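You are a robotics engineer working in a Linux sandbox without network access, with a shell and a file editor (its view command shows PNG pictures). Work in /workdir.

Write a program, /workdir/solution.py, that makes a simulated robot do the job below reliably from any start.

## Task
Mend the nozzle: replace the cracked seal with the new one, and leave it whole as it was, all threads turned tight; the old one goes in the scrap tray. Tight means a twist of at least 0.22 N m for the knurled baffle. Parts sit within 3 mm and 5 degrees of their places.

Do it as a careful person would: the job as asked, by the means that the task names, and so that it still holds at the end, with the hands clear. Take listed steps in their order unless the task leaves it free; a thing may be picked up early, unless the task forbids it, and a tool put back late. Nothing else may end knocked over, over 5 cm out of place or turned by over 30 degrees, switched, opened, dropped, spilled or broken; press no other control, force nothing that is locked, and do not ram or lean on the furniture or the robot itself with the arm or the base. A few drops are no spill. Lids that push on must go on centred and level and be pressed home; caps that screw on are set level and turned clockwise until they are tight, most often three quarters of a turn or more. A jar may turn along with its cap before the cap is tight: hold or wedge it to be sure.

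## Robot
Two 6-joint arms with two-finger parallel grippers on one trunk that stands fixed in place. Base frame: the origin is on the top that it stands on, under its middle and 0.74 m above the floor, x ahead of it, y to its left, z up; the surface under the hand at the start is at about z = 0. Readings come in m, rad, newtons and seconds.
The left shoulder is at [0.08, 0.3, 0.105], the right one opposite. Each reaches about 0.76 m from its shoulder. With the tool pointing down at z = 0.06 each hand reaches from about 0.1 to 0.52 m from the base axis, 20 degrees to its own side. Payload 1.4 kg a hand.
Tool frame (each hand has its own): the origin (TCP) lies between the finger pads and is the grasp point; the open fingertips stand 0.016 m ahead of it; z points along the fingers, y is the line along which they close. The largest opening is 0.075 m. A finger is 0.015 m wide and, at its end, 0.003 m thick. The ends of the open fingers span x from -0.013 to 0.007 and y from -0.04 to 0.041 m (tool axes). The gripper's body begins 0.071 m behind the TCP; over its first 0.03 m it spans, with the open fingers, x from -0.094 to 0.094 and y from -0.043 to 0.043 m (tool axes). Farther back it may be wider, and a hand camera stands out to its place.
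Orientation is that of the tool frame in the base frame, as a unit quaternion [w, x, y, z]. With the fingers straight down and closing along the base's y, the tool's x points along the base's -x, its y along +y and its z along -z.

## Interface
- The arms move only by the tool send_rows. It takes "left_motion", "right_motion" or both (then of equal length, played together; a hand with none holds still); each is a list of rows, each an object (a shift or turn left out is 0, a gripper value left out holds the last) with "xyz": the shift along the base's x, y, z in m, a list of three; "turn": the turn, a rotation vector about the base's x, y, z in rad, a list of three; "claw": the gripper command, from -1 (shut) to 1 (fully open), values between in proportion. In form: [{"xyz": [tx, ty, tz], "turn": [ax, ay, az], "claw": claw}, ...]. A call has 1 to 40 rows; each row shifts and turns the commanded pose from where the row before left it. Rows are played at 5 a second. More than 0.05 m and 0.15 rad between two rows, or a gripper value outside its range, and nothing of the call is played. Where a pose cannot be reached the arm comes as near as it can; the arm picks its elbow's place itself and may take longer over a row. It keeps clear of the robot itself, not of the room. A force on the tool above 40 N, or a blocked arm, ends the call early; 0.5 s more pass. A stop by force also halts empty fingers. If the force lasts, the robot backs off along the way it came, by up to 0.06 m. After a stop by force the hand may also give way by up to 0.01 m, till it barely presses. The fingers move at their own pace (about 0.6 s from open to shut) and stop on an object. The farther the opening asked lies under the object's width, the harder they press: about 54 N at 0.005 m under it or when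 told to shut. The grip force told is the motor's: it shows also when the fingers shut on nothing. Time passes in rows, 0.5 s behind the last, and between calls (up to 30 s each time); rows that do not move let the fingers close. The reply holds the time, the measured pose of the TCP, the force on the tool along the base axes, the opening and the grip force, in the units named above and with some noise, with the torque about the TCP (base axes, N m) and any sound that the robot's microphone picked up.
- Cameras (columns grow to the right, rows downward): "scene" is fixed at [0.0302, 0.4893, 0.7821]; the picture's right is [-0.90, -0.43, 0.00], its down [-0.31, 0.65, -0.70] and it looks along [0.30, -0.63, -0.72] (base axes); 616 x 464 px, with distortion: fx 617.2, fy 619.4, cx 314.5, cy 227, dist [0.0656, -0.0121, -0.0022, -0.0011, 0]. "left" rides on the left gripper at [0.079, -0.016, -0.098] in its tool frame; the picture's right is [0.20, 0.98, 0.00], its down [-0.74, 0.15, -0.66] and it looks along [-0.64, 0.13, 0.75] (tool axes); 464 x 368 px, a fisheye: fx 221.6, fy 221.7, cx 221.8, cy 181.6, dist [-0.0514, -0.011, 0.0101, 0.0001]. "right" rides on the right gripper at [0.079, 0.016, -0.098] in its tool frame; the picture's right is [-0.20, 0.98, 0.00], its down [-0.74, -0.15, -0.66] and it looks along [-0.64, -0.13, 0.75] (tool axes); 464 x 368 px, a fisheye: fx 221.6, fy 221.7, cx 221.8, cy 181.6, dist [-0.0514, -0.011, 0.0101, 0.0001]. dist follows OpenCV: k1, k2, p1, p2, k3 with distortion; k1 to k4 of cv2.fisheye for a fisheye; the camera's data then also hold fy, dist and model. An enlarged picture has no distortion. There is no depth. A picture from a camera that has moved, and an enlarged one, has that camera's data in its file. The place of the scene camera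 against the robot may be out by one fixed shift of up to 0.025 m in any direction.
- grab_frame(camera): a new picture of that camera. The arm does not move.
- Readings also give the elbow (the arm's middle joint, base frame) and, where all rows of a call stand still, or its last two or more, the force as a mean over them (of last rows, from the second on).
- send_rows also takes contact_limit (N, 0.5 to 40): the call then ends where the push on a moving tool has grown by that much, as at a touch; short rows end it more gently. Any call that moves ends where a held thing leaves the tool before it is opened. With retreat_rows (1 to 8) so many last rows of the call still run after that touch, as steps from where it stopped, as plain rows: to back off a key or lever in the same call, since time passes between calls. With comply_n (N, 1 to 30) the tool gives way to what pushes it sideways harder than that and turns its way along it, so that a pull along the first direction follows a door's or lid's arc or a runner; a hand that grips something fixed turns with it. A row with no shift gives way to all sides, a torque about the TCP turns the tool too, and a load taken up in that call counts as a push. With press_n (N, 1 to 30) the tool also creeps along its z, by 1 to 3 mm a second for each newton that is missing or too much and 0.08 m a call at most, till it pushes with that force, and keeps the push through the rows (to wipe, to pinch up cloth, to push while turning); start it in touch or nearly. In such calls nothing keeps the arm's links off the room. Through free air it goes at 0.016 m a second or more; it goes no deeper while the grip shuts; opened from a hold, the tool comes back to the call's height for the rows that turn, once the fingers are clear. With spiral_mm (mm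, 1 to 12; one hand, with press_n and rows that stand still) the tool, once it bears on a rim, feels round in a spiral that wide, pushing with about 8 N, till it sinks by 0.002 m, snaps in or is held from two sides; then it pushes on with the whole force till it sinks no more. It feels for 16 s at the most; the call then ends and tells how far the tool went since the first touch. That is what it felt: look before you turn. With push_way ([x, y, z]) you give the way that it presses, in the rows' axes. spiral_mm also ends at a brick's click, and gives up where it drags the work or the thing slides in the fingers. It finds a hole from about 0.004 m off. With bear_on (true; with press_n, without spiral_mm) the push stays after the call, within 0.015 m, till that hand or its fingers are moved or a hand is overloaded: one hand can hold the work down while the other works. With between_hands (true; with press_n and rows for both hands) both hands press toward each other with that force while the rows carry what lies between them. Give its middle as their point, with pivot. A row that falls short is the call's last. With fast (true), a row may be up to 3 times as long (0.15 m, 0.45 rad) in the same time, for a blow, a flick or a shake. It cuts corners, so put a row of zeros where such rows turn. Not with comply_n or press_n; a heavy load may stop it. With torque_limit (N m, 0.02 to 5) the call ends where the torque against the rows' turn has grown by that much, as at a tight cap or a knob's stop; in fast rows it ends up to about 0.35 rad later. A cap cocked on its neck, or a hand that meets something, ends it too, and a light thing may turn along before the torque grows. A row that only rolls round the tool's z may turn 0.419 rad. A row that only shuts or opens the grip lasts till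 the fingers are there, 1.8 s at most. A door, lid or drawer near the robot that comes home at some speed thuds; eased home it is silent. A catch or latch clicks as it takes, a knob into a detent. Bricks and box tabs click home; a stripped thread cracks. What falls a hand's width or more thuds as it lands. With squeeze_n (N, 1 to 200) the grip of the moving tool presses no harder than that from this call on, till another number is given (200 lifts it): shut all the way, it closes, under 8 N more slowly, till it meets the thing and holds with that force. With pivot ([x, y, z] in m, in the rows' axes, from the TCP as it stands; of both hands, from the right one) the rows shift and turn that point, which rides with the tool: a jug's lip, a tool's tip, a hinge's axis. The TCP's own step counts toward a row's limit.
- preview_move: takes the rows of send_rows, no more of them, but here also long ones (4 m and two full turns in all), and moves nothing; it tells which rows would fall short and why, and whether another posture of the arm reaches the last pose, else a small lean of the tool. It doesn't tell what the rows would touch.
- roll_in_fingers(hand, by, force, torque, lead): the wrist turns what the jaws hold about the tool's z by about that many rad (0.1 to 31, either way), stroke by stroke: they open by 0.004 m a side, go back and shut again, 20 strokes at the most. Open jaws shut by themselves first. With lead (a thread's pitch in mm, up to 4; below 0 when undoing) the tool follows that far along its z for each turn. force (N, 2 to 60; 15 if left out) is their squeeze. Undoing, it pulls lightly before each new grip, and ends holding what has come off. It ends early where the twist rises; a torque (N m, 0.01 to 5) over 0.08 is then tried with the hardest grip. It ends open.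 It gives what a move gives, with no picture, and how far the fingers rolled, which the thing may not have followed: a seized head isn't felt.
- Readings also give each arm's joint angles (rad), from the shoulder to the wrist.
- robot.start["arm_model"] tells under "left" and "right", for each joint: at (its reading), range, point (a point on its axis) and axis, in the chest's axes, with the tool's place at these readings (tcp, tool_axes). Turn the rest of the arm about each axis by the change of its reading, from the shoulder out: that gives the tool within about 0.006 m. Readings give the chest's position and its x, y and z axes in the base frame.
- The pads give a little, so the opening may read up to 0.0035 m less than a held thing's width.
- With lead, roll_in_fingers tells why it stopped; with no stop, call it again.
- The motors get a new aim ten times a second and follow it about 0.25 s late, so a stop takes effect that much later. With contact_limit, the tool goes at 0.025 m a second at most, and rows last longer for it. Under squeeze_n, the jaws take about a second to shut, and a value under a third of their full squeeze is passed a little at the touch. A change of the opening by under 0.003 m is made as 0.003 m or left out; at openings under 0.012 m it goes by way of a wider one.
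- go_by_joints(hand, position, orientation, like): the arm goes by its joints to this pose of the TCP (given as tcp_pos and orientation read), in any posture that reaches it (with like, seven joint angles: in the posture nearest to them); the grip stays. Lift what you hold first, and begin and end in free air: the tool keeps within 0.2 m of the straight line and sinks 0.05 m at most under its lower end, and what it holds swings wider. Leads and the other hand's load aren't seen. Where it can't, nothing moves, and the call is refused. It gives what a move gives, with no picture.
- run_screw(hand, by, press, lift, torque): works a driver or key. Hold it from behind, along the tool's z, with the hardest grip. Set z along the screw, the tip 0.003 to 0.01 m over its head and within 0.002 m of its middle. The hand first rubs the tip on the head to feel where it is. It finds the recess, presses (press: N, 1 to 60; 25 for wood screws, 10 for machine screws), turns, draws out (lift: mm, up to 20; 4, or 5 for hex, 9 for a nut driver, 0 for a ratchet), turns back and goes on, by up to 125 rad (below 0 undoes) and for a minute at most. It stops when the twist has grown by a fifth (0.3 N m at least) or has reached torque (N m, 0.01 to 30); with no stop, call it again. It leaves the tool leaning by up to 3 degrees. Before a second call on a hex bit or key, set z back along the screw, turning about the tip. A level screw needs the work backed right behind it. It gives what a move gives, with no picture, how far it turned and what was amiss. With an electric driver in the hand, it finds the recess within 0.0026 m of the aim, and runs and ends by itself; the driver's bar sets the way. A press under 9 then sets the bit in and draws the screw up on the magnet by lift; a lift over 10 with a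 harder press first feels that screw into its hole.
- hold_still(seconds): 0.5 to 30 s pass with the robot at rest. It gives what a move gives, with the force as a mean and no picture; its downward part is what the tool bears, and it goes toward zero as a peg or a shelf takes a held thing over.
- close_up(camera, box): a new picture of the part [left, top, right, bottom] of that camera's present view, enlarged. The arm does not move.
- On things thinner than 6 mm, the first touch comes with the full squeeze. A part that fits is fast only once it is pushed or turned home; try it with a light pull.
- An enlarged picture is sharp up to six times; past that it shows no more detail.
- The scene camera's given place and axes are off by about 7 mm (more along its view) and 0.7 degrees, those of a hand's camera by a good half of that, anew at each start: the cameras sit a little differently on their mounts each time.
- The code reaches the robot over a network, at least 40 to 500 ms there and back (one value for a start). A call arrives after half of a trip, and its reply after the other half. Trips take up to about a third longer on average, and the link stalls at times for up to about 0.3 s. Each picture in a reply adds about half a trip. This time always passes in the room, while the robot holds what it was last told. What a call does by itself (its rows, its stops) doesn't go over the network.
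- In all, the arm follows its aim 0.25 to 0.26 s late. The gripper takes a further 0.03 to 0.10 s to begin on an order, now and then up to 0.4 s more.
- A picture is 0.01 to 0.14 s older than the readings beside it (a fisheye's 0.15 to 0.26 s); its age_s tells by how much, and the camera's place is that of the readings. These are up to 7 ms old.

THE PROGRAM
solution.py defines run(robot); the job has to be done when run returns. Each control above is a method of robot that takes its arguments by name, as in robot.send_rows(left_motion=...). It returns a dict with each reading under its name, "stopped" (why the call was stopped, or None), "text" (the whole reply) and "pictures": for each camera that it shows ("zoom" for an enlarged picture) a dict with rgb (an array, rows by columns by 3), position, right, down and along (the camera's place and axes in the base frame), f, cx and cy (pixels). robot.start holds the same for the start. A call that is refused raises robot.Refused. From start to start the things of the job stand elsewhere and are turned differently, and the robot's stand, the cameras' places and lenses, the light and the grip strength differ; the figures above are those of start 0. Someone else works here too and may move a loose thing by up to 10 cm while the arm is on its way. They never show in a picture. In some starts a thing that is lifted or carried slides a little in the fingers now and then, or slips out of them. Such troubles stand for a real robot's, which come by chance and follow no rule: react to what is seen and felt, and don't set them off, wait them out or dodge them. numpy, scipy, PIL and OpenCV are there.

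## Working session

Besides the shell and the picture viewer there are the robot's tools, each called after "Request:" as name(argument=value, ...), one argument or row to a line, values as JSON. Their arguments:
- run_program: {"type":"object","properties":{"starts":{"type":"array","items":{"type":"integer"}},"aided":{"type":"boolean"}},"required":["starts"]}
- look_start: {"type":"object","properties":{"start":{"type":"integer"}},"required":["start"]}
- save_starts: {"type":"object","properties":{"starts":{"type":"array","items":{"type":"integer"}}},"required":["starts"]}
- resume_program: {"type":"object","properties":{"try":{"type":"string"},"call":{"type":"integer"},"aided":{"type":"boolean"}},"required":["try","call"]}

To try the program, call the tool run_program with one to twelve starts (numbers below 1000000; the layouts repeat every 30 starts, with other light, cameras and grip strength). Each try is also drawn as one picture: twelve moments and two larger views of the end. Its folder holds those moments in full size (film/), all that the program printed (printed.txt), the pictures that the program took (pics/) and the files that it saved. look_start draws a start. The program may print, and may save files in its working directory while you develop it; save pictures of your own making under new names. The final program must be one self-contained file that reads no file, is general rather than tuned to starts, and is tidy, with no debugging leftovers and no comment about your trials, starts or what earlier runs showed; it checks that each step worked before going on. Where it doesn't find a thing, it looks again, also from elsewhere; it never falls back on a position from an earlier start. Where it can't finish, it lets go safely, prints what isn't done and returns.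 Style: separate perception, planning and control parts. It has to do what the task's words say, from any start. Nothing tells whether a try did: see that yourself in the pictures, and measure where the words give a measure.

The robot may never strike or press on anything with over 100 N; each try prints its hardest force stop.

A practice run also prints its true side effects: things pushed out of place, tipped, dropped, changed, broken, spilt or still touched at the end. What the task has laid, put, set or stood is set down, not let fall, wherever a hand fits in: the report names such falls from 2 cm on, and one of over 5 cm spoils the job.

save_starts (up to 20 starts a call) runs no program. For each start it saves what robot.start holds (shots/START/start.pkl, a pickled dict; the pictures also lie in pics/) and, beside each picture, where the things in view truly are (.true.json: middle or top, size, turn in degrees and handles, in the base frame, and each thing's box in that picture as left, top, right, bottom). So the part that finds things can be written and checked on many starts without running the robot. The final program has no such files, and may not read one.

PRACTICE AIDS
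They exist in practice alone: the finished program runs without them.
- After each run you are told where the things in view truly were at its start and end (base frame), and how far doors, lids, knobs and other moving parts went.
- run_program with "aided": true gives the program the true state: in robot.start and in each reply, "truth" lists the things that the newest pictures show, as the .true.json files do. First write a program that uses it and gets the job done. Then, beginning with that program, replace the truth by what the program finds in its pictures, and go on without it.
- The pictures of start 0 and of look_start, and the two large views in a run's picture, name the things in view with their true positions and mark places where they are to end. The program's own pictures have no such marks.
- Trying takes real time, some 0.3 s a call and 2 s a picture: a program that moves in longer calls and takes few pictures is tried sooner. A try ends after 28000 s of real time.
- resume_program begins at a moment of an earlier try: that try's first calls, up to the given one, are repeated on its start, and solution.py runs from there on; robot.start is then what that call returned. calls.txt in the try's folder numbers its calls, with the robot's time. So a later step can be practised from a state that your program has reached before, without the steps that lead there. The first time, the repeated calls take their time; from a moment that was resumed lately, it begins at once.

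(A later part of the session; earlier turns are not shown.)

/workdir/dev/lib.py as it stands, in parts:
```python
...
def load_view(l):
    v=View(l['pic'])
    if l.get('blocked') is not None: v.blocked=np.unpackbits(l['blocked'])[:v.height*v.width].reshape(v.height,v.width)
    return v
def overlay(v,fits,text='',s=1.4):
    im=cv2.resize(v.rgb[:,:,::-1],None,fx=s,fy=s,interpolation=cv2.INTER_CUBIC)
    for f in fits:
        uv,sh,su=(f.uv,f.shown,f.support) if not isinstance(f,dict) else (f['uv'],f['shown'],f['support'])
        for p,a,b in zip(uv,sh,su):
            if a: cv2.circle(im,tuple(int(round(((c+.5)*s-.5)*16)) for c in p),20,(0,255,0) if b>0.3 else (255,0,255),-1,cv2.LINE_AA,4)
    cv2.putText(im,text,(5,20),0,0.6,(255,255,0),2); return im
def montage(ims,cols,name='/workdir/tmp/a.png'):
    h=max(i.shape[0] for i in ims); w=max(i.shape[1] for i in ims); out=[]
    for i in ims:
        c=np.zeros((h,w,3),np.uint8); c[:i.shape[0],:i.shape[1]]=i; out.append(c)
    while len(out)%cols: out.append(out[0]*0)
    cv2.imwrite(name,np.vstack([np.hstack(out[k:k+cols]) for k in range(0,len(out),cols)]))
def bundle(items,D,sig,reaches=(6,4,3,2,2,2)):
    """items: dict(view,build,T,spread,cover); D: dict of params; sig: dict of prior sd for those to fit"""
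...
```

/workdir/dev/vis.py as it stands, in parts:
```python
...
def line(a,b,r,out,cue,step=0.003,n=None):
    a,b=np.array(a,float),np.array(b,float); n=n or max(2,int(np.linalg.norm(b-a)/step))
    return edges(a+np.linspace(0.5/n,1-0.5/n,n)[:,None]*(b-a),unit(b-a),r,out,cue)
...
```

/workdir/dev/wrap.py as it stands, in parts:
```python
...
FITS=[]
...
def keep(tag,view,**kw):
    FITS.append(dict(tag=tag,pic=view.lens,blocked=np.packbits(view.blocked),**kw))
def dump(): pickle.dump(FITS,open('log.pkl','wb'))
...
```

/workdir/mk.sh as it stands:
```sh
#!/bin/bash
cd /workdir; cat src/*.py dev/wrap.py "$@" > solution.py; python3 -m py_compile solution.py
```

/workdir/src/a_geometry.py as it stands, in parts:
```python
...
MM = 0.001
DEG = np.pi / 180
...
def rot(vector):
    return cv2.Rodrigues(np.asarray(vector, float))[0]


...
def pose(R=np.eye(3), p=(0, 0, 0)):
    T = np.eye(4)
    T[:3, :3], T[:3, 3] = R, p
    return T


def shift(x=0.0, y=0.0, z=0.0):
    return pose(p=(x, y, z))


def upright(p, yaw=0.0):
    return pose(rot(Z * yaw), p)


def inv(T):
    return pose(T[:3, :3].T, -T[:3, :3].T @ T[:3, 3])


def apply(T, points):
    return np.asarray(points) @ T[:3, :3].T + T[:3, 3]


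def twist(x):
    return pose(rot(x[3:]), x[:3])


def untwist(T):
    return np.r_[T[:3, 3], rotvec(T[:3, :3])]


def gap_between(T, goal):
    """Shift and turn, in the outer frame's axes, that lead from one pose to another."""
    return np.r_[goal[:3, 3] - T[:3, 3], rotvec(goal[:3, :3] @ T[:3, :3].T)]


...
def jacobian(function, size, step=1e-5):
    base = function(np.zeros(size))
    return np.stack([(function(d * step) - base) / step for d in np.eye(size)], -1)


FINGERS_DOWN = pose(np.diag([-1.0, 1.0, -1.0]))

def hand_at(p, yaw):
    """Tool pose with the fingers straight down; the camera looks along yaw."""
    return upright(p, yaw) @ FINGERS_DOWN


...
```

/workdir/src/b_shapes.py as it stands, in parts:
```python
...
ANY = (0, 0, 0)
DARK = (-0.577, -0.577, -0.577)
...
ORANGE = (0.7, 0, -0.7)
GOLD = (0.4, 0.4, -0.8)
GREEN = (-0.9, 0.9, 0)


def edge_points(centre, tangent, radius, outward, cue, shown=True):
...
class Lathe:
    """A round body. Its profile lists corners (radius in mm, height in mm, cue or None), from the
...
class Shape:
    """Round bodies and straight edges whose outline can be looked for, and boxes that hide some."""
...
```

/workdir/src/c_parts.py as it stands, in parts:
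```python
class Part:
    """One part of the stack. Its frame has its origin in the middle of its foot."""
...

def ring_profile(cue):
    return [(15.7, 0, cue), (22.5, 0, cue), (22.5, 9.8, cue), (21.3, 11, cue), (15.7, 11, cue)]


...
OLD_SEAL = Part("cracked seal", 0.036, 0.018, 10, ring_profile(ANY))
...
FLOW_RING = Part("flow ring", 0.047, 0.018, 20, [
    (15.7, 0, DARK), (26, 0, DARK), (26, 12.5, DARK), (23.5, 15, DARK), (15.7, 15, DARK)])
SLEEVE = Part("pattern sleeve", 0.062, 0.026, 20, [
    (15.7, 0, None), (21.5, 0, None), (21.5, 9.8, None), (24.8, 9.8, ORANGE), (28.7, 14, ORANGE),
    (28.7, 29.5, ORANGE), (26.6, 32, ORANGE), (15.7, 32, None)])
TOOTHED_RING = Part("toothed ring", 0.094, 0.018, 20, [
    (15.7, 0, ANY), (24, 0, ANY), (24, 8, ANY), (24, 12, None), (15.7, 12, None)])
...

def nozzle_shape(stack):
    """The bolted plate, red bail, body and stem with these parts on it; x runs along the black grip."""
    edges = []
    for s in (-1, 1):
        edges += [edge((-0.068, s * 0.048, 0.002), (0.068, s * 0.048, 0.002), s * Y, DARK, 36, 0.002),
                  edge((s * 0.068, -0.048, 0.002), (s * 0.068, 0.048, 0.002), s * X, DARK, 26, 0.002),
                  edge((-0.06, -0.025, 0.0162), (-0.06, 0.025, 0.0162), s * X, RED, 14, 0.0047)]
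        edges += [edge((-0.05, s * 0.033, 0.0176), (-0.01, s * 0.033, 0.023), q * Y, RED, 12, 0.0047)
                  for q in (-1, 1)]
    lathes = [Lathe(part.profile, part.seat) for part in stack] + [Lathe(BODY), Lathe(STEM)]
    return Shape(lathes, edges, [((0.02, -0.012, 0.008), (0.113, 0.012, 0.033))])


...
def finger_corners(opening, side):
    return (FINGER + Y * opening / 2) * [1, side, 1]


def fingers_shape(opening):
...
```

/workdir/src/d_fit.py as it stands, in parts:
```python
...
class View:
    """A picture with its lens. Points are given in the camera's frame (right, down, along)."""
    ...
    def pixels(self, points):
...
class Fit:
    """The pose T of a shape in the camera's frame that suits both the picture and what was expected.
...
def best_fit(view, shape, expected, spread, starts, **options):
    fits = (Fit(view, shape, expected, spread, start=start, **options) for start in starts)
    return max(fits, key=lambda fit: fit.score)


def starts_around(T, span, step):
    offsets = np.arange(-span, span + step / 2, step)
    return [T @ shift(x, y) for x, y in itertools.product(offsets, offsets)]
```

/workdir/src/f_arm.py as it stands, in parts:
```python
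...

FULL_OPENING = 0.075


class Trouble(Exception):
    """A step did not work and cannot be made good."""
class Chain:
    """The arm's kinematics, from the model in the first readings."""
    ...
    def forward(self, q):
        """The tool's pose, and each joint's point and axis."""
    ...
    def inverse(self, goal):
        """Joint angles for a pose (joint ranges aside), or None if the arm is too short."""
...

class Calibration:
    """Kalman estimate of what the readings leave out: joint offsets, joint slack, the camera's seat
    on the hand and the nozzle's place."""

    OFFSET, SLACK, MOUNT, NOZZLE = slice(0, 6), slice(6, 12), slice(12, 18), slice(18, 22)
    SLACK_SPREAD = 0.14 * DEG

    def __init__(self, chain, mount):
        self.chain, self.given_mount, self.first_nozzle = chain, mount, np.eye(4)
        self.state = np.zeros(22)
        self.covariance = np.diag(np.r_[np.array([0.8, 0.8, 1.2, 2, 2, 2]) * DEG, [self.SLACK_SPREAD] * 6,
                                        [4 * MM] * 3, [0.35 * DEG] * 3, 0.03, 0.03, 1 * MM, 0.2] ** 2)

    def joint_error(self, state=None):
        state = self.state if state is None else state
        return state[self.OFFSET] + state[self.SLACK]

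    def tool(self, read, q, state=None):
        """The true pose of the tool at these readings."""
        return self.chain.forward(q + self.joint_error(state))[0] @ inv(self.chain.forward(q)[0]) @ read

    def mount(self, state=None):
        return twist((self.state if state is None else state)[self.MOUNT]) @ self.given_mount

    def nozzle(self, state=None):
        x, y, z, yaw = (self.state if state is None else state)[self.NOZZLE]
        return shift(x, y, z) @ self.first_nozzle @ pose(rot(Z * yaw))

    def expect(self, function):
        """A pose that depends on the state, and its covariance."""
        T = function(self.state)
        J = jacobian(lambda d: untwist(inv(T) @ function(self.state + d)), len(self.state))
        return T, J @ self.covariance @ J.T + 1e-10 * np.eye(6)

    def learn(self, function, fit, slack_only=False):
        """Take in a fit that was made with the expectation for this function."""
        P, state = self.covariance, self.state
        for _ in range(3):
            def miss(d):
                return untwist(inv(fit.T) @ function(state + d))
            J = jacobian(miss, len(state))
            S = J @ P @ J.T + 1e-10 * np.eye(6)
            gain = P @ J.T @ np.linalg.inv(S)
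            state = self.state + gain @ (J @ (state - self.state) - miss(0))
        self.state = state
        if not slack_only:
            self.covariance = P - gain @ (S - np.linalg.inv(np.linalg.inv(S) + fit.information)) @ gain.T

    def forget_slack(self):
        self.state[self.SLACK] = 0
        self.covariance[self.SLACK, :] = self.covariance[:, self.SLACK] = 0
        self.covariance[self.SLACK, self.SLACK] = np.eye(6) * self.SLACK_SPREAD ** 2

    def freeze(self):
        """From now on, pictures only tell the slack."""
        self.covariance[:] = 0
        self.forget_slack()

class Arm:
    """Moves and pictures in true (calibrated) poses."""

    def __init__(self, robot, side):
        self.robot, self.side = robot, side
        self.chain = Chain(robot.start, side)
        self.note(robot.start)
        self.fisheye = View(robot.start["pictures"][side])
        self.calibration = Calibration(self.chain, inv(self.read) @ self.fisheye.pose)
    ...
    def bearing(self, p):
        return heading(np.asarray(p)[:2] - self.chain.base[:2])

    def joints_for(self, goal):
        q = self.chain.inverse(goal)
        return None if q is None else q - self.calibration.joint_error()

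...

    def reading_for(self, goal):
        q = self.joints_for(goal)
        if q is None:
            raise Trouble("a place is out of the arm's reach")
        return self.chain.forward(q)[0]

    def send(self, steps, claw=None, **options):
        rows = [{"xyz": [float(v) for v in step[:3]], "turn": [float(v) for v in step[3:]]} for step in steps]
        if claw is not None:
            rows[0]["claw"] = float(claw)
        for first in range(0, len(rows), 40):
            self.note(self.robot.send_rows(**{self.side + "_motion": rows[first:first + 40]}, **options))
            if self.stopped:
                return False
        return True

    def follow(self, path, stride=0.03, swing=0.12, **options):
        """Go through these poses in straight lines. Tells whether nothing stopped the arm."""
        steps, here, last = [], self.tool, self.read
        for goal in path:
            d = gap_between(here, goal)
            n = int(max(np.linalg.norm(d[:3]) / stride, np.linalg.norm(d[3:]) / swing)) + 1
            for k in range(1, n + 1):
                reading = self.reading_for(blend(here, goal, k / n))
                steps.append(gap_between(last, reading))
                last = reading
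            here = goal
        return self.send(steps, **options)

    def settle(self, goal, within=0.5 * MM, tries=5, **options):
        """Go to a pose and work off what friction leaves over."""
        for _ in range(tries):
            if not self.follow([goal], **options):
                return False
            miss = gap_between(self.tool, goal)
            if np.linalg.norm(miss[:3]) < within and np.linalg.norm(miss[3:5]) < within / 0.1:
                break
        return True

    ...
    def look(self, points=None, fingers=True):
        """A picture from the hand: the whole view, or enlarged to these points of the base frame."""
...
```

```bash
cd /workdir && cat > tmp/r1.py <<'E'
exec(open('/workdir/dev/lib.py').read())
st=pickle.load(open('shots/3/start.pkl','rb')); c=Chain(st,'right'); print(c.range.T)
def margin(T):
    q=c.inverse(T); return -1 if q is None else min((q-c.range[:,0]).min(),(c.range[:,1]-q).min())
for lean,roll in ((0,0),(0,1),(0,1.6),(10,0),(20,0),(30,0),(40,0)):
    out=[]
    for r in (.1,.13,.16,.2,.25,.3,.35,.38,.41,.44,.47,.5,.53,.56,.59,.62,.65):
        zs=[z for z in np.arange(0.015,.4,.01) if margin(shift(.06+r,-.3,z)@pose(rot(-Y*lean*DEG))@hand_at([0,0,0],roll))>0.02]
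        out.append(f'{r}:{max(zs)*100:.0f}' if zs else '')
    print(lean,roll,' '.join(out))
ims=[]
for n,side in ((3,'left'),(3,'right'),(8,'right'),(12,'right'),(12,'left'),(2,'left'),(22,'right'),(27,'left')):
    st=pickle.load(open(f'shots/{n}/start.pkl','rb')); v=View(st['pictures']['scene'])
    w,x,y,z=st[side+'_orientation']; T=pose(Rotation.from_quat([x,y,z,w]).as_matrix(),st[side+'_tcp_pos'])
    uv=v.pixels(apply(inv(v.pose)@T,[0,0,-.08])); s=2.5; M=np.array([[s,0,225-s*uv[0]],[0,s,225-s*uv[1]]])
    im=cv2.warpAffine(np.clip(v.rgb[:,:,::-1]*1.6,0,255).astype(np.uint8),M,(450,450),flags=cv2.INTER_CUBIC)
    P=lambda p: tuple((M@np.r_[v.pixels(apply(inv(v.pose)@T,p)),1]).astype(int).tolist())
    for z in (-.071,):
        c4=[(-.094,-.043,z),(.094,-.043,z),(.094,.043,z),(-.094,.043,z)]
        for a,b in zip(c4,c4[1:]+c4[:1]): cv2.line(im,P(a),P(b),(0,255,255),1)
    for y in np.arange(-.1,.101,.02): cv2.circle(im,P((-.04,y,-.071)),2,(255,255,0),-1)
    for s in (-1,1): cv2.circle(im,P((0,s*.039,.016)),2,(0,0,255),-1)
    ims.append(im)
montage(ims,4)
E
python3 tmp/r1.py
```

```text
[[-2.583 -1.536  0.035 -1.536  0.035 -2.059]
 [ 3.019  2.059  3.054  1.536  3.107  2.059]]
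0 0 0.1:14 0.13:16 0.16:17 0.2:17 0.25:17 0.3:16 0.35:14 0.38:12 0.41:10 0.44:6       
0 1 0.1:14 0.13:15 0.16:16 0.2:17 0.25:18 0.3:17 0.35:15 0.38:14 0.41:12 0.44:8 0.47:5      
0 1.6 0.1:12 0.13:14 0.16:15 0.2:17 0.25:18 0.3:17 0.35:16 0.38:15 0.41:12 0.44:11 0.47:8 0.5:4     
10 0 0.1:16 0.13:18 0.16:20 0.2:20 0.25:20 0.3:20 0.35:20 0.38:18 0.41:16 0.44:14 0.47:10 0.5:5     
20 0 0.1:19 0.13:20 0.16:23 0.2:25 0.25:26 0.3:26 0.35:25 0.38:24 0.41:22 0.44:20 0.47:17 0.5:14 0.53:8    
30 0 0.1:22 0.13:25 0.16:27 0.2:29 0.25:30 0.3:30 0.35:30 0.38:29 0.41:28 0.44:26 0.47:24 0.5:20 0.53:16 0.56:11 0.59:4  
40 0 0.1:26 0.13:29 0.16:31 0.2:33 0.25:35 0.3:35 0.35:35 0.38:34 0.41:33 0.44:31 0.47:29 0.5:26 0.53:23 0.56:19 0.59:15 0.62:8 
```

View /workdir/tmp/a.png

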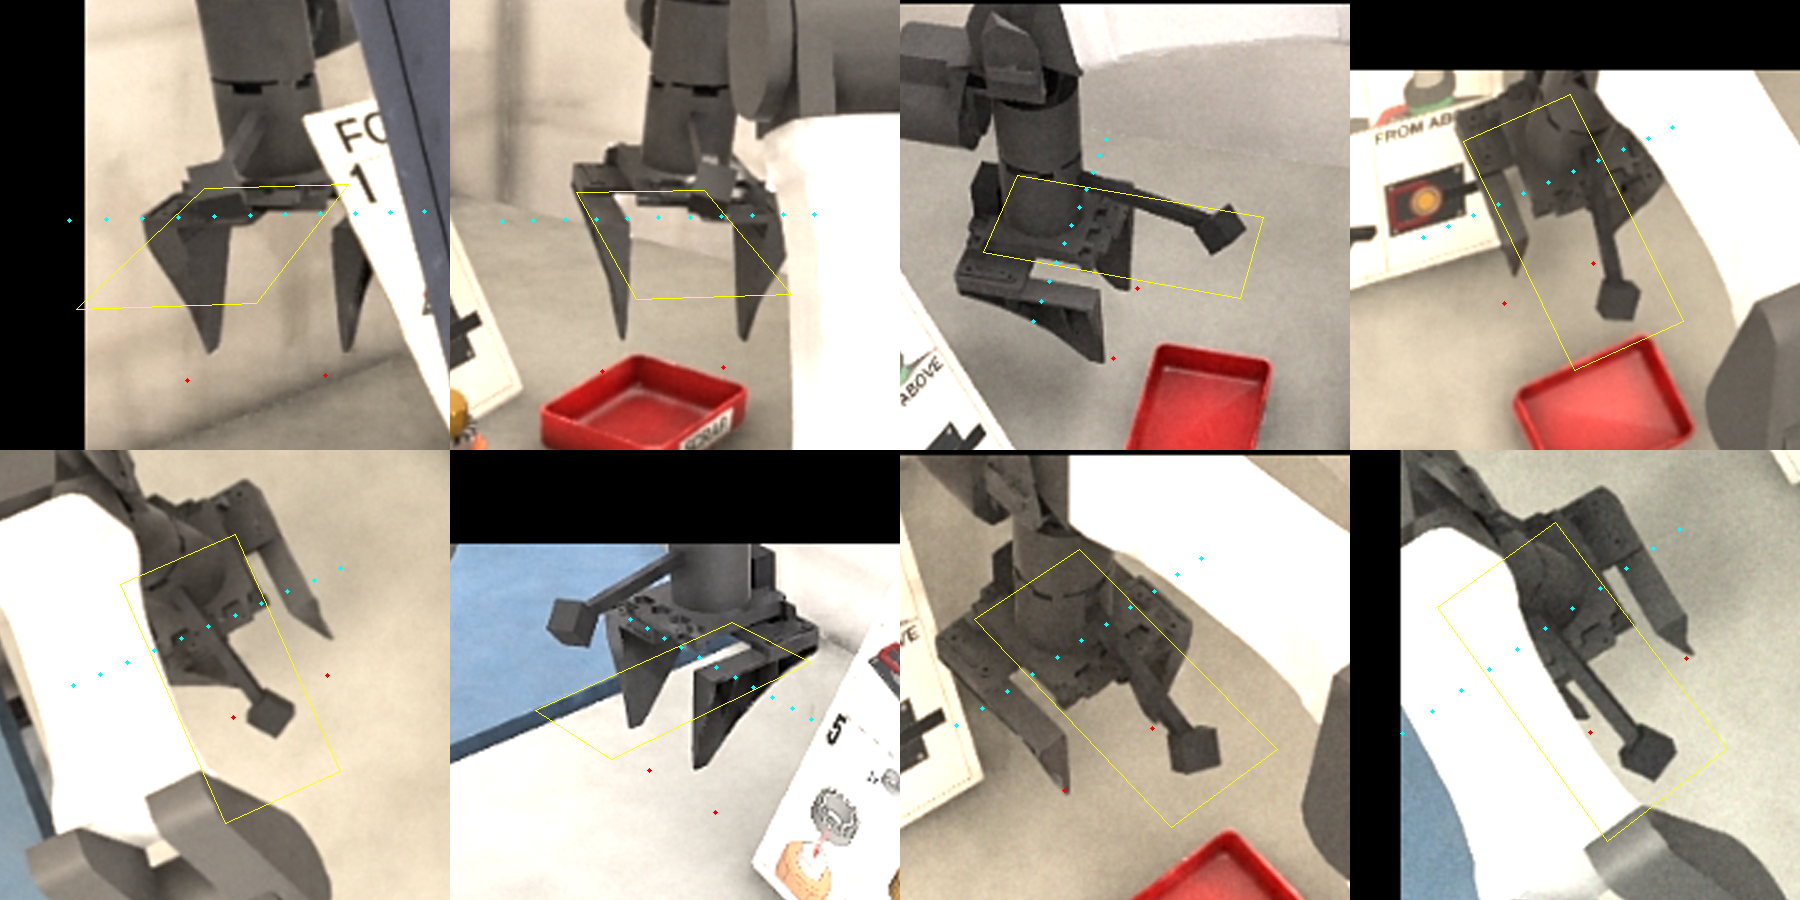

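```bash
cd /workdir && cat > tmp/c4.py <<'E'
exec(open('/workdir/dev/lib.py').read())
L=pickle.load(open('runs/011_start3/log.pkl','rb'))
D=dict(r=18.55,c=2,z=14,lo=0.,rb=24,cb=1,rc=27.5,zc=12)
baf=lambda D:[(0,0,None),(D['r'],D['lo'],GOLD),(D['r'],D['z'],ANY),(D['r']-D['c'],16,ANY),(0,16,None)]
def noz(full):
    def build(D):
        s=nozzle_shape([]); s.lathes=[Lathe([(0,4,None),(D['rc'],4,None),(D['rc'],D['zc'],ANY),(D['rb'],D['zc'],None),(D['rb'],36-D['cb'],ANY),(D['rb']-D['cb'],36,ANY),(0,36,None)]),Lathe([(0,36,None),(15,36,ANY),(15,102,ANY),(13,104,ANY),(0,104,None)])]
        if full: s.lathes+=[Lathe(p.profile,p.seat) for p in (OLD_SEAL,FLOW_RING,SLEEVE,TOOTHED_RING)]+[Lathe(baf(D),.106)]
        return s
    return build
items=[]
for i in (1,2,3,4,5,52,53,54,55,56,57): items.append(dict(i=i,view=load_view(L[i]),build=noz(i<6),T=L[i]['T'],spread=[.003]*3+[.3*DEG]*3))
one=lambda D: Shape([Lathe(baf(D))])
for i in (6,8):
    v=load_view(L[i]); T=inv(L[i]['mount'])@FINGERS_DOWN@shift(z=-.018); sp=[.003]*3+[.5*DEG]*3
    items.append(dict(i=i,view=v,build=one,T=Fit(v,one(D),T,sp,reaches=(16,12,8,5,3)).T,T0=T,spread=sp))
D=bundle(items,D,{k:1.0 for k in D},reaches=(5,4,3,2,2))
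g={it['i']:it for it in items}
montage([overlay(g[i]['view'],[g[i]['fit']],str(i),1.2) for i in (1,8,56)],3)
for it in items[-2:]: print(it['i'],untwist(inv(it['T0'])@it['T'])*[1e3,1e3,1e3,57,57,57])
E
time python3 tmp/c4.py; grep -n "text\|left the\|slip" runs/011_start3/printed.txt | head -3; sed -n 1,40p runs/011_start3/printed.txt | cut -c1-230
```

```text
r=18.50(0.01) c=2.00(0.01) z=13.76(0.01) lo=0.33(0.02) rb=24.02(0.01) cb=0.98(0.01) rc=27.40(0.01) zc=12.56(0.06)
scores [0.843 0.857 0.835 0.839 0.842 0.835 0.768 0.775 0.862 0.775 0.824 0.921 0.903]
6 [-0.875  0.042 -0.166 -0.218 -0.08   0.   ]
8 [-0.539  0.087 -0.553 -0.079 -0.355  0.   ]
mount 0.8356930216704775 [-5.0258 -2.5709  7.4351 -0.7875  3.3032 -4.463 ]
noz 0.84 [0.27 0.36 0.84 0.93 0.86] tool moved [-1.7 -0.7  0.1] [ 1.75  0.8  -1.3 ] dq [-1.12 -0.66  0.72 -0.33 -1.89  0.16] noz [ 0.3151 -0.1305  0.0002]
noz 0.88 [0.5  0.41 0.81 0.73 0.86] tool moved [-0.4  2.3  0.1] [ 0.24 -0.28  1.79] dq [-0.9  -0.64  0.66 -0.51 -2.   -0.54] noz [ 0.3152 -0.1304  0.0002]
noz 0.65 [0.8  0.3  0.98 0.7  0.9 ] tool moved [-1.   0.6 -1. ] [ 0.11  0.25 -0.48] dq [-0.89 -0.61  0.7  -0.57 -2.13 -0.25] noz [ 0.3155 -0.1301  0.0002]
noz 0.8 [0.77 0.59 0.85 0.59 0.89] tool moved [-1.2 -0.5  3.2] [-0.27  0.29  0.69] dq [-0.86 -0.27  0.2  -0.26 -2.11 -0.61] noz [ 0.3171 -0.1293 -0.0001]
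noz 0.85 [0.25 0.14 0.88 0.9  0.87] tool moved [ 0.2  0.2 -0.9] [-0.13 -0.04 -0.25] dq [-0.83 -0.11  0.04 -0.23 -2.1  -0.43] noz [ 0.3176 -0.1288 -0.    ]
pull0      p[ -0.6  -0.2 124.3] tilt[-0.7 -1. ] yaw 106.2 f[0.3 2.4 1.4] tq[ 0.07 -0.36  0.09] gap 36.3 gf 38.9 q5 1.36 q7 -1.13 stopped in row 3 (right hand): the force on the tool changed by as much as was asked; the commanded p
   truth knurled baffle ([0.315, -0.131, 0.114], 101.0, 0)
pull1      p[ -0.7   0.4 125.6] tilt[-1.1 -1. ] yaw 106.8 f[2.2 1.9 0.1] tq[-0.03 -0.14 -0.06] gap 36.0 gf 38.5 q5 1.37 q7 -1.14 stopped in row 3 (right hand): the force on the tool changed by as much as was asked; the commanded p
   truth knurled baffle ([0.315, -0.131, 0.115], -113.0, 0)
pull2      p[ -0.3  -0.2 127.3] tilt[-0.5 -1.2] yaw 106.5 f[1.1 3.1 1.4] tq[-0.09 -0.26 -0.05] gap 35.4 gf 38.3 q5 1.37 q7 -1.13 stopped in row 3 (right hand): the force on the tool changed by as much as was asked; the commanded p
   truth knurled baffle ([0.315, -0.131, 0.115], 33.0, 0)
pull3      p[ -0.5  -0.8 126.6] tilt[-0.7 -1.2] yaw 106.5 f[1.8 1.7 1.6] tq[ 0.05 -0.23  0.06] gap 35.4 gf 37.0 q5 1.37 q7 -1.13 stopped in row 3 (right hand): the force on the tool changed by as much as was asked; the commanded p
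   truth knurled baffle ([0.315, -0.131, 0.116], -178.0, 0)
pull4      p[ -1.    0.  127.5] tilt[-0.7 -0.9] yaw 106.8 f[3.4 4.3 2.5] tq[-0.06 -0.01 -0.05] gap 35.4 gf 39.4 q5 1.37 q7 -1.13 stopped in row 3 (right hand): the force on the tool changed by as much as was asked; the commanded p
   truth knurled baffle ([0.315, -0.131, 0.116], -29.0, 0)
pull5      p[ -0.5  -0.  128.3] tilt[-0.7 -1.4] yaw 106.2 f[0.8 1.  0.1] tq[ 0.09 -0.29  0.04] gap 35.4 gf 38.9 q5 1.38 q7 -1.12 stopped in row 3 (right hand): the force on the tool changed by as much as was asked; the commanded p
   truth knurled baffle ([0.315, -0.131, 0.117], 121.0, 0)
pull6      p[ -1.    0.3 128.3] tilt[-0.4 -0.8] yaw 107.5 f[ 0.  -1.7  0. ] tq[ 0.16 -0.27  0.02] gap 35.4 gf 39.3 q5 1.37 q7 -1.15 stopped in row 3 (right hand): the force on the tool changed by as much as was asked; the commande
   truth knurled baffle ([0.315, -0.131, 0.117], -89.0, 0)
pull7      p[ -0.1  -0.5 129.3] tilt[-0.7 -0.7] yaw 106.8 f[1.  2.2 0.6] tq[ 0.06 -0.37 -0.01] gap 35.4 gf 39.2 q5 1.38 q7 -1.14 stopped in row 3 (right hand): the force on the tool changed by as much as was asked; the commanded p
   truth knurled baffle ([0.315, -0.131, 0.118], 61.0, 0)
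pull8      p[ -0.3  -0.3 129. ] tilt[-0.2 -0.4] yaw 106.9 f[1.9 2.4 1.6] tq[ 0.13 -0.23 -0.04] gap 35.4 gf 39.1 q5 1.36 q7 -1.14 stopped in row 3 (right hand): the force on the tool changed by as much as was asked; the commanded p
   truth knurled baffle ([0.315, -0.131, 0.119], -148.0, 0)
pull9      p[  0.4  -0.3 133.5] tilt[-0.5 -0.3] yaw 107.6 f[-3.9 -3.1 -3.5] tq[ 0.01 -0.03 -0.01] gap 35.4 gf 39.4 q5 1.39 q7 -1.16  
   truth knurled baffle ([0.315, -0.13, 0.122], 2.0, 1)
off        p[  0.6  -0.  146.4] tilt[0.1 0.1] yaw 33.6 f[-3.5 -2.5 -3.1] tq[ 0.02  0.02 -0.02] gap 35.4 gf 38.7 q5 1.46 q7 0.01  
   truth knurled baffle ([0.317, -0.13, 0.135], -72.0, 1)
noz 0.82 [0.   0.45 0.65 0.49] tool moved [ 1.5  0.8 -0.4] [ 0.16 -0.09 -0.13] dq [-0.83 -0.11  0.04 -0.23 -2.1  -0.43] noz [ 0.3176 -0.1288 -0.    ]
set        p[-0.9  2.  18.9] tilt[-0.3  0.6] yaw -57.4 f[-2.3  3.8  5.6] tq[ 0.09 -0.07 -0.08] gap 35.4 gf 38.6 q5 0.96 q7 0.01  
   truth knurled baffle ([0.222, -0.548, 0.008], -163.0, 1)
   truth knurled baffle ([0.609, -0.163, -0.732], 73.0, 180)
   spot [ 0.2222 -0.5525  0.    ]
noz 0.83 [0.   0.44 0.7  0.52] tool moved [ 0.9  0.8 -0.7] [ 0.05  0.03 -0.12] dq [-0.83 -0.11  0.04 -0.23 -2.1  -0.43] noz [ 0.3176 -0.1288 -0.    ]
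at         p[  0.8   0.3 112. ] tilt[0.  0.3] yaw 33.4 f[2.5 3.4 0.2] tq[-0.05 -0.03  0.04] gap 66.6 gf 0.0 q5 1.32 q7 0.01  
noz 0.83 [0.2  0.4  0.68 0.88] tool moved [ 1.3  0.9 -0.8] [-0.07 -0.06  0.02] dq [-0.83 -0.11  0.04 -0.23 -2.1  -0.43] noz [ 0.3176 -0.1288 -0.    ]
grip       p[  0.7   0.3 112.4] tilt[-0.   0.2] yaw 33.6 f[3.6 2.5 2.1] tq[-0.01  0.    0.03] gap 46.8 gf 21.0 q5 1.32 q7 0.01  
lift       p[  1.    1.2 122. ] tilt[0.2 0.2] yaw 33.7 f[-0.5 -0.7 -3.3] tq[ 0.03 -0.02  0.05] gap 46.8 gf 20.1 q5 1.36 q7 0.01  
off        p[ -0.3   0.3 145. ] tilt[-0.2 -0.1] yaw 33.4 f[3.  2.7 1.4] tq[ 0.03  0.06 -0.01] gap 46.8 gf 19.9 q5 1.46 q7 0.01  
   truth toothed ring ([0.313, -0.131, 0.132], -45.0, 0)
real	0m4.540s
user	0m4.467s
sys	0m0.156s
```

View /workdir/tmp/a.png

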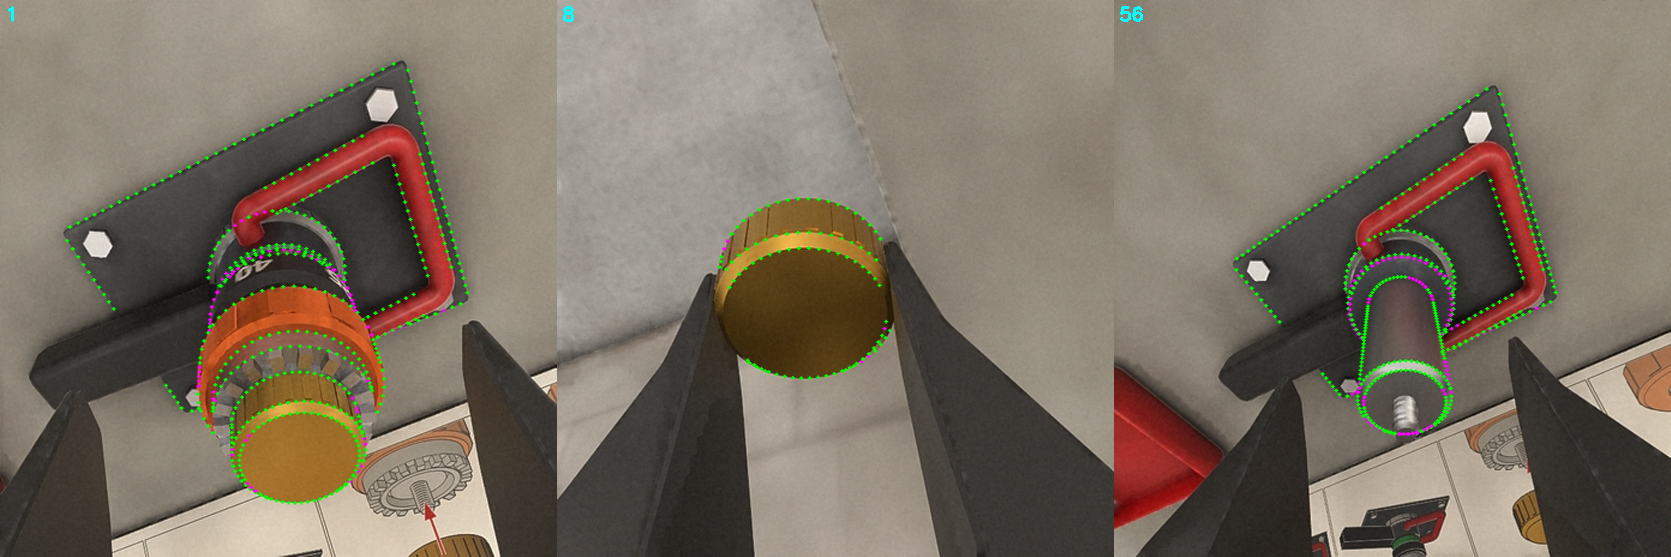

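```bash
cd /workdir && python3 - <<'E'
s=open('src/c_parts.py').read()
a=s.index('def ring_profile'); b=s.index('def nozzle_shape')
s=s[:a]+'''def seal_profile(cue):
    return [(15.65, 1, cue), (22.5, 0, cue), (22.5, 10, cue), (21.5, 11, cue), (15.65, 11, ANY)]


# name, height of its seat, height of the TCP over its foot in a grip, squeeze (N), profile
OLD_SEAL = Part("cracked seal", 0.036, 0.018, 12, seal_profile(BROWN))
NEW_SEAL = Part("new seal", 0.036, 0.018, 12, seal_profile(GREEN))
FLOW_RING = Part("flow ring", 0.047, 0.018, 20, [
    (15.7, 1, DARK), (26, 0, DARK), (26, 12, DARK), (23, 15, DARK), (15.7, 15, DARK)])
SLEEVE = Part("pattern sleeve", 0.062, 0.030, 20, [
    (15.7, 0.8, ANY), (22, 0, ANY), (22, 9.8, None), (24.8, 9.8, ORANGE), (28.7, 13.8, ORANGE),
    (28.7, 29.9, ORANGE), (26.7, 32, ORANGE), (15.7, 32, ANY)])
TOOTHED_RING = Part("toothed ring", 0.094, 0.018, 20, [
    (15.7, 1, ANY), (24, 0, ANY), (24, 8, None), (19.2, 8, None), (19.2, 12, ANY), (15.7, 12, ANY)])
BAFFLE = Part("knurled baffle", 0.106, 0.018, 30, [
    (0, 0, None), (18.5, 0.3, GOLD), (18.5, 13.8, ANY), (16.5, 16, ANY), (0, 16, None)])

STEM_TOP, STUD_TOP = 0.104, 0.118
BODY = [(0, 4, None), (27.4, 4, None), (27.4, 12.5, None), (24, 12.5, None), (24, 36, None), (0, 36, None)]
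STEM = [(0, 36, None), (15, 36, ANY), (15, 102, ANY), (13, 104, ANY), (3.9, 104, None), (3.9, 118, None),
        (0, 118, None)]


'''+s[b:]
open('src/c_parts.py','w').write(s)
s=open('src/b_shapes.py').read()
s=s.replace("GREEN = (-0.9, 0.9, 0)\n","GREEN = (-0.9, 0.9, 0)\nBROWN = (0.7, -0.1, -1)\n")
open('src/b_shapes.py','w').write(s)

s=open('src/f_arm.py').read()
a=s.index('class Calibration'); b=s.index('class Arm')
s=s[:a]+'''class Calibration:
    """What the readings leave out, fitted to pictures: the joints' offsets, the camera's seat on the
    hand and the nozzle's place. The joints' slack counts as noise."""

    OFFSET, MOUNT, NOZZLE = slice(0, 6), slice(6, 12), slice(12, 16)
    SPREAD = np.r_[np.array([0.7, 0.6, 0.7, 1.2, 2, 2]) * DEG, [4 * MM] * 3, [0.35 * DEG] * 3, 0.02, 0.02, 0.5 * MM, 0.2]
    SLACK = 0.2 * DEG

    def __init__(self, chain, mount):
        self.chain, self.given_mount, self.first_nozzle = chain, mount, np.eye(4)
        self.state, self.covariance, self.sightings = np.zeros(16), np.diag(self.SPREAD ** 2), []

    def tool(self, read, q, state=None):
        """The true pose of the tool at these readings."""
        offset = (self.state if state is None else state)[self.OFFSET]
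        return self.chain.forward(q + offset)[0] @ inv(self.chain.forward(q)[0]) @ read

    def mount(self, state=None):
        return twist((self.state if state is None else state)[self.MOUNT]) @ self.given_mount

    def nozzle(self, state=None):
        x, y, z, yaw = (self.state if state is None else state)[self.NOZZLE]
        return shift(x, y, z) @ self.first_nozzle @ pose(rot(Z * yaw))

    def linearise(self, predict, about):
        """How a predicted pose changes with the state, and its covariance from slack."""
        J = jacobian(lambda d: untwist(inv(about) @ predict(self.state + d)), len(self.state))
        return J, J[:, self.OFFSET] @ J[:, self.OFFSET].T * self.SLACK ** 2

    def expect(self, predict):
        """A pose that depends on the state, and its covariance."""
        T = predict(self.state)
        J, slack = self.linearise(predict, T)
        return T, J @ self.covariance @ J.T + slack + 1e-10 * np.eye(6)

    def learn(self, predict, fit):
        self.sightings.append((predict, fit))
        for _ in range(3):
            A, b = np.diag(self.SPREAD ** -2), -self.state / self.SPREAD ** 2
            for function, seen in self.sightings:
                J, slack = self.linearise(function, seen.T)
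                weight = seen.information @ np.linalg.inv(np.eye(6) + slack @ seen.information)
                A += J.T @ weight @ J
                b -= J.T @ weight @ untwist(inv(seen.T) @ function(self.state))
            self.covariance = np.linalg.inv(A)
            self.state = self.state + self.covariance @ b


'''+s[b:]
s=s.replace("q - self.calibration.joint_error()","q - self.calibration.state[Calibration.OFFSET]")
a=s.index('    def reading_for'); b=s.index('    def send')
s=s[:a]+'''    def reaches(self, goal):
        return self.margin(goal) > 0.02

    def within_reach(self, goal):
        """This pose, with the fingers leaned outward as far as it takes to get there."""
        across = rot(Z * self.bearing(goal[:3, 3])) @ -Y
        for lean in np.arange(0, 56, 3) * DEG:
            leaned = pose(rot(across * lean) @ goal[:3, :3], goal[:3, 3])
            if self.reaches(leaned):
                return leaned
        raise Trouble("a place is out of the arm's reach")

    def reading_for(self, goal):
        q = self.joints_for(goal)
        if q is None:
            raise Trouble("a place is out of the arm's reach")
        return self.chain.forward(q)[0]

'''+s[b:]
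a=s.index('    def settle'); 
s=s[:a]+'''    def raised(self, T):
        return self.within_reach(shift(z=max(TRAVEL_HEIGHT - T[2, 3], 0)) @ T)

    def travel(self, goal, **options):
        """Go up, swing across above all that stands on the table, and come down to the goal."""
        up, over = self.raised(self.tool), self.raised(goal)
        first, last = self.chain.inverse(up), self.chain.inverse(over)
        n = int(np.abs(last - first).max() / 0.1) + 1
        swing = [self.chain.forward(first + (last - first) * k / n)[0] for k in range(1, n + 1)]
        return self.follow([up, *swing, goal], **options)

'''+s[a:]
s=s.replace("FULL_OPENING = 0.075\n","FULL_OPENING = 0.075\nTRAVEL_HEIGHT = 0.163\n")
s=s.replace("""            d = gap_between(here, goal)
            n = int(max(np.linalg.norm(d[:3]) / stride, np.linalg.norm(d[3:]) / swing)) + 1
""","""            d = gap_between(here, goal)
            n = int(np.ceil(max(np.linalg.norm(d[:3]) / stride, np.linalg.norm(d[3:]) / swing)))
""")
open('src/f_arm.py','w').write(s)
s=open('src/a_geometry.py').read()
s=s.replace('''def hand_at(p, yaw):
    """Tool pose with the fingers straight down; the camera looks along yaw."""
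    return upright(p, yaw) @ FINGERS_DOWN
''','''def hand_at(p, yaw, lean=0.0):
    """Tool pose with the fingers down and the camera looking along yaw; they lean that way too."""
    return upright(p, yaw) @ pose(rot(-Y * lean)) @ FINGERS_DOWN


def polar(centre, radius, bearing, z=0.0):
    return np.array([centre[0] + radius * np.cos(bearing), centre[1] + radius * np.sin(bearing), z])
''')
open('src/a_geometry.py','w').write(s)
E
cat > dev/e8.py <<'E'
def box_points(T,half,z0,z1): return apply(T,list(itertools.product((-half[0],half[0]),(-half[1],half[1]),(z0,z1))))
def main(robot):
    a=Arm(robot,'right'); c=a.calibration; B=a.chain.base
    TR={t['name']:t for t in robot.start['truth'] if 'centre' in t}
    def k(tag,v):
        keep(tag,v,read=a.read,q=a.q,gap=a.opening,cam=a.camera,mount=c.mount())
    for i,b in enumerate((-0.15,0.5,1.15)):
        a.travel(hand_at(polar(B,.21,b,.23),b,20*DEG))
        if i==0:
            v=a.look(apply(a.tool,np.vstack([finger_corners(a.opening,s)[:5] for s in (-1,1)])),fingers=False); k('fingers',v)
            fn=lambda s: inv(c.mount(s)); T,S=c.expect(fn)
            f=best_fit(v,fingers_shape(a.opening),T,S,starts_around(T,.007,.007),reaches=(20,12,8,5,3,2,2)); c.learn(fn,f); print(f.score)
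        k('over',a.look())
        TR.update({t['name']:t for t in robot.grab_frame(camera='right')['truth'] if 'centre' in t and t['name'] not in TR}) if len(TR)<8 else 0
    t=TR['knurled baffle']; N=upright([*t['centre'][:2],0],t['yaw']*DEG); yaw=a.bearing(N[:3,3])
    for r,z,dy in ((-.04,.165,0),(-.02,.16,-1.0),(-.02,.16,1.0),(-.10,.10,0),(0,.15,0)):
        a.travel(a.within_reach(hand_at(polar(N[:3,3],r,yaw,z),yaw+dy)))
        k('noz',a.look(np.vstack([box_points(N,(.07,.05),0,0),box_points(N,(.02,.02),0.1,.125)])))
    for name in ('new seal','scrap tray'):
        P=np.array(TR[name]['centre']); b=a.bearing(P)
        a.travel(a.within_reach(hand_at(polar(P,-.02,b,.16),b))); k('wide '+name,a.look()); h=.04 if name[0]=='n' else .08
        k(name,a.look(box_points(shift(*P),(h,h),-.01,.01)))
    FITS.append(dict(tag='truth',truth=TR,start={k:v for k,v in robot.start.items()}))
def run(robot):
    try: main(robot)
    finally: dump()
E
./mk.sh dev/e8.py
```

```text
(no output)
```

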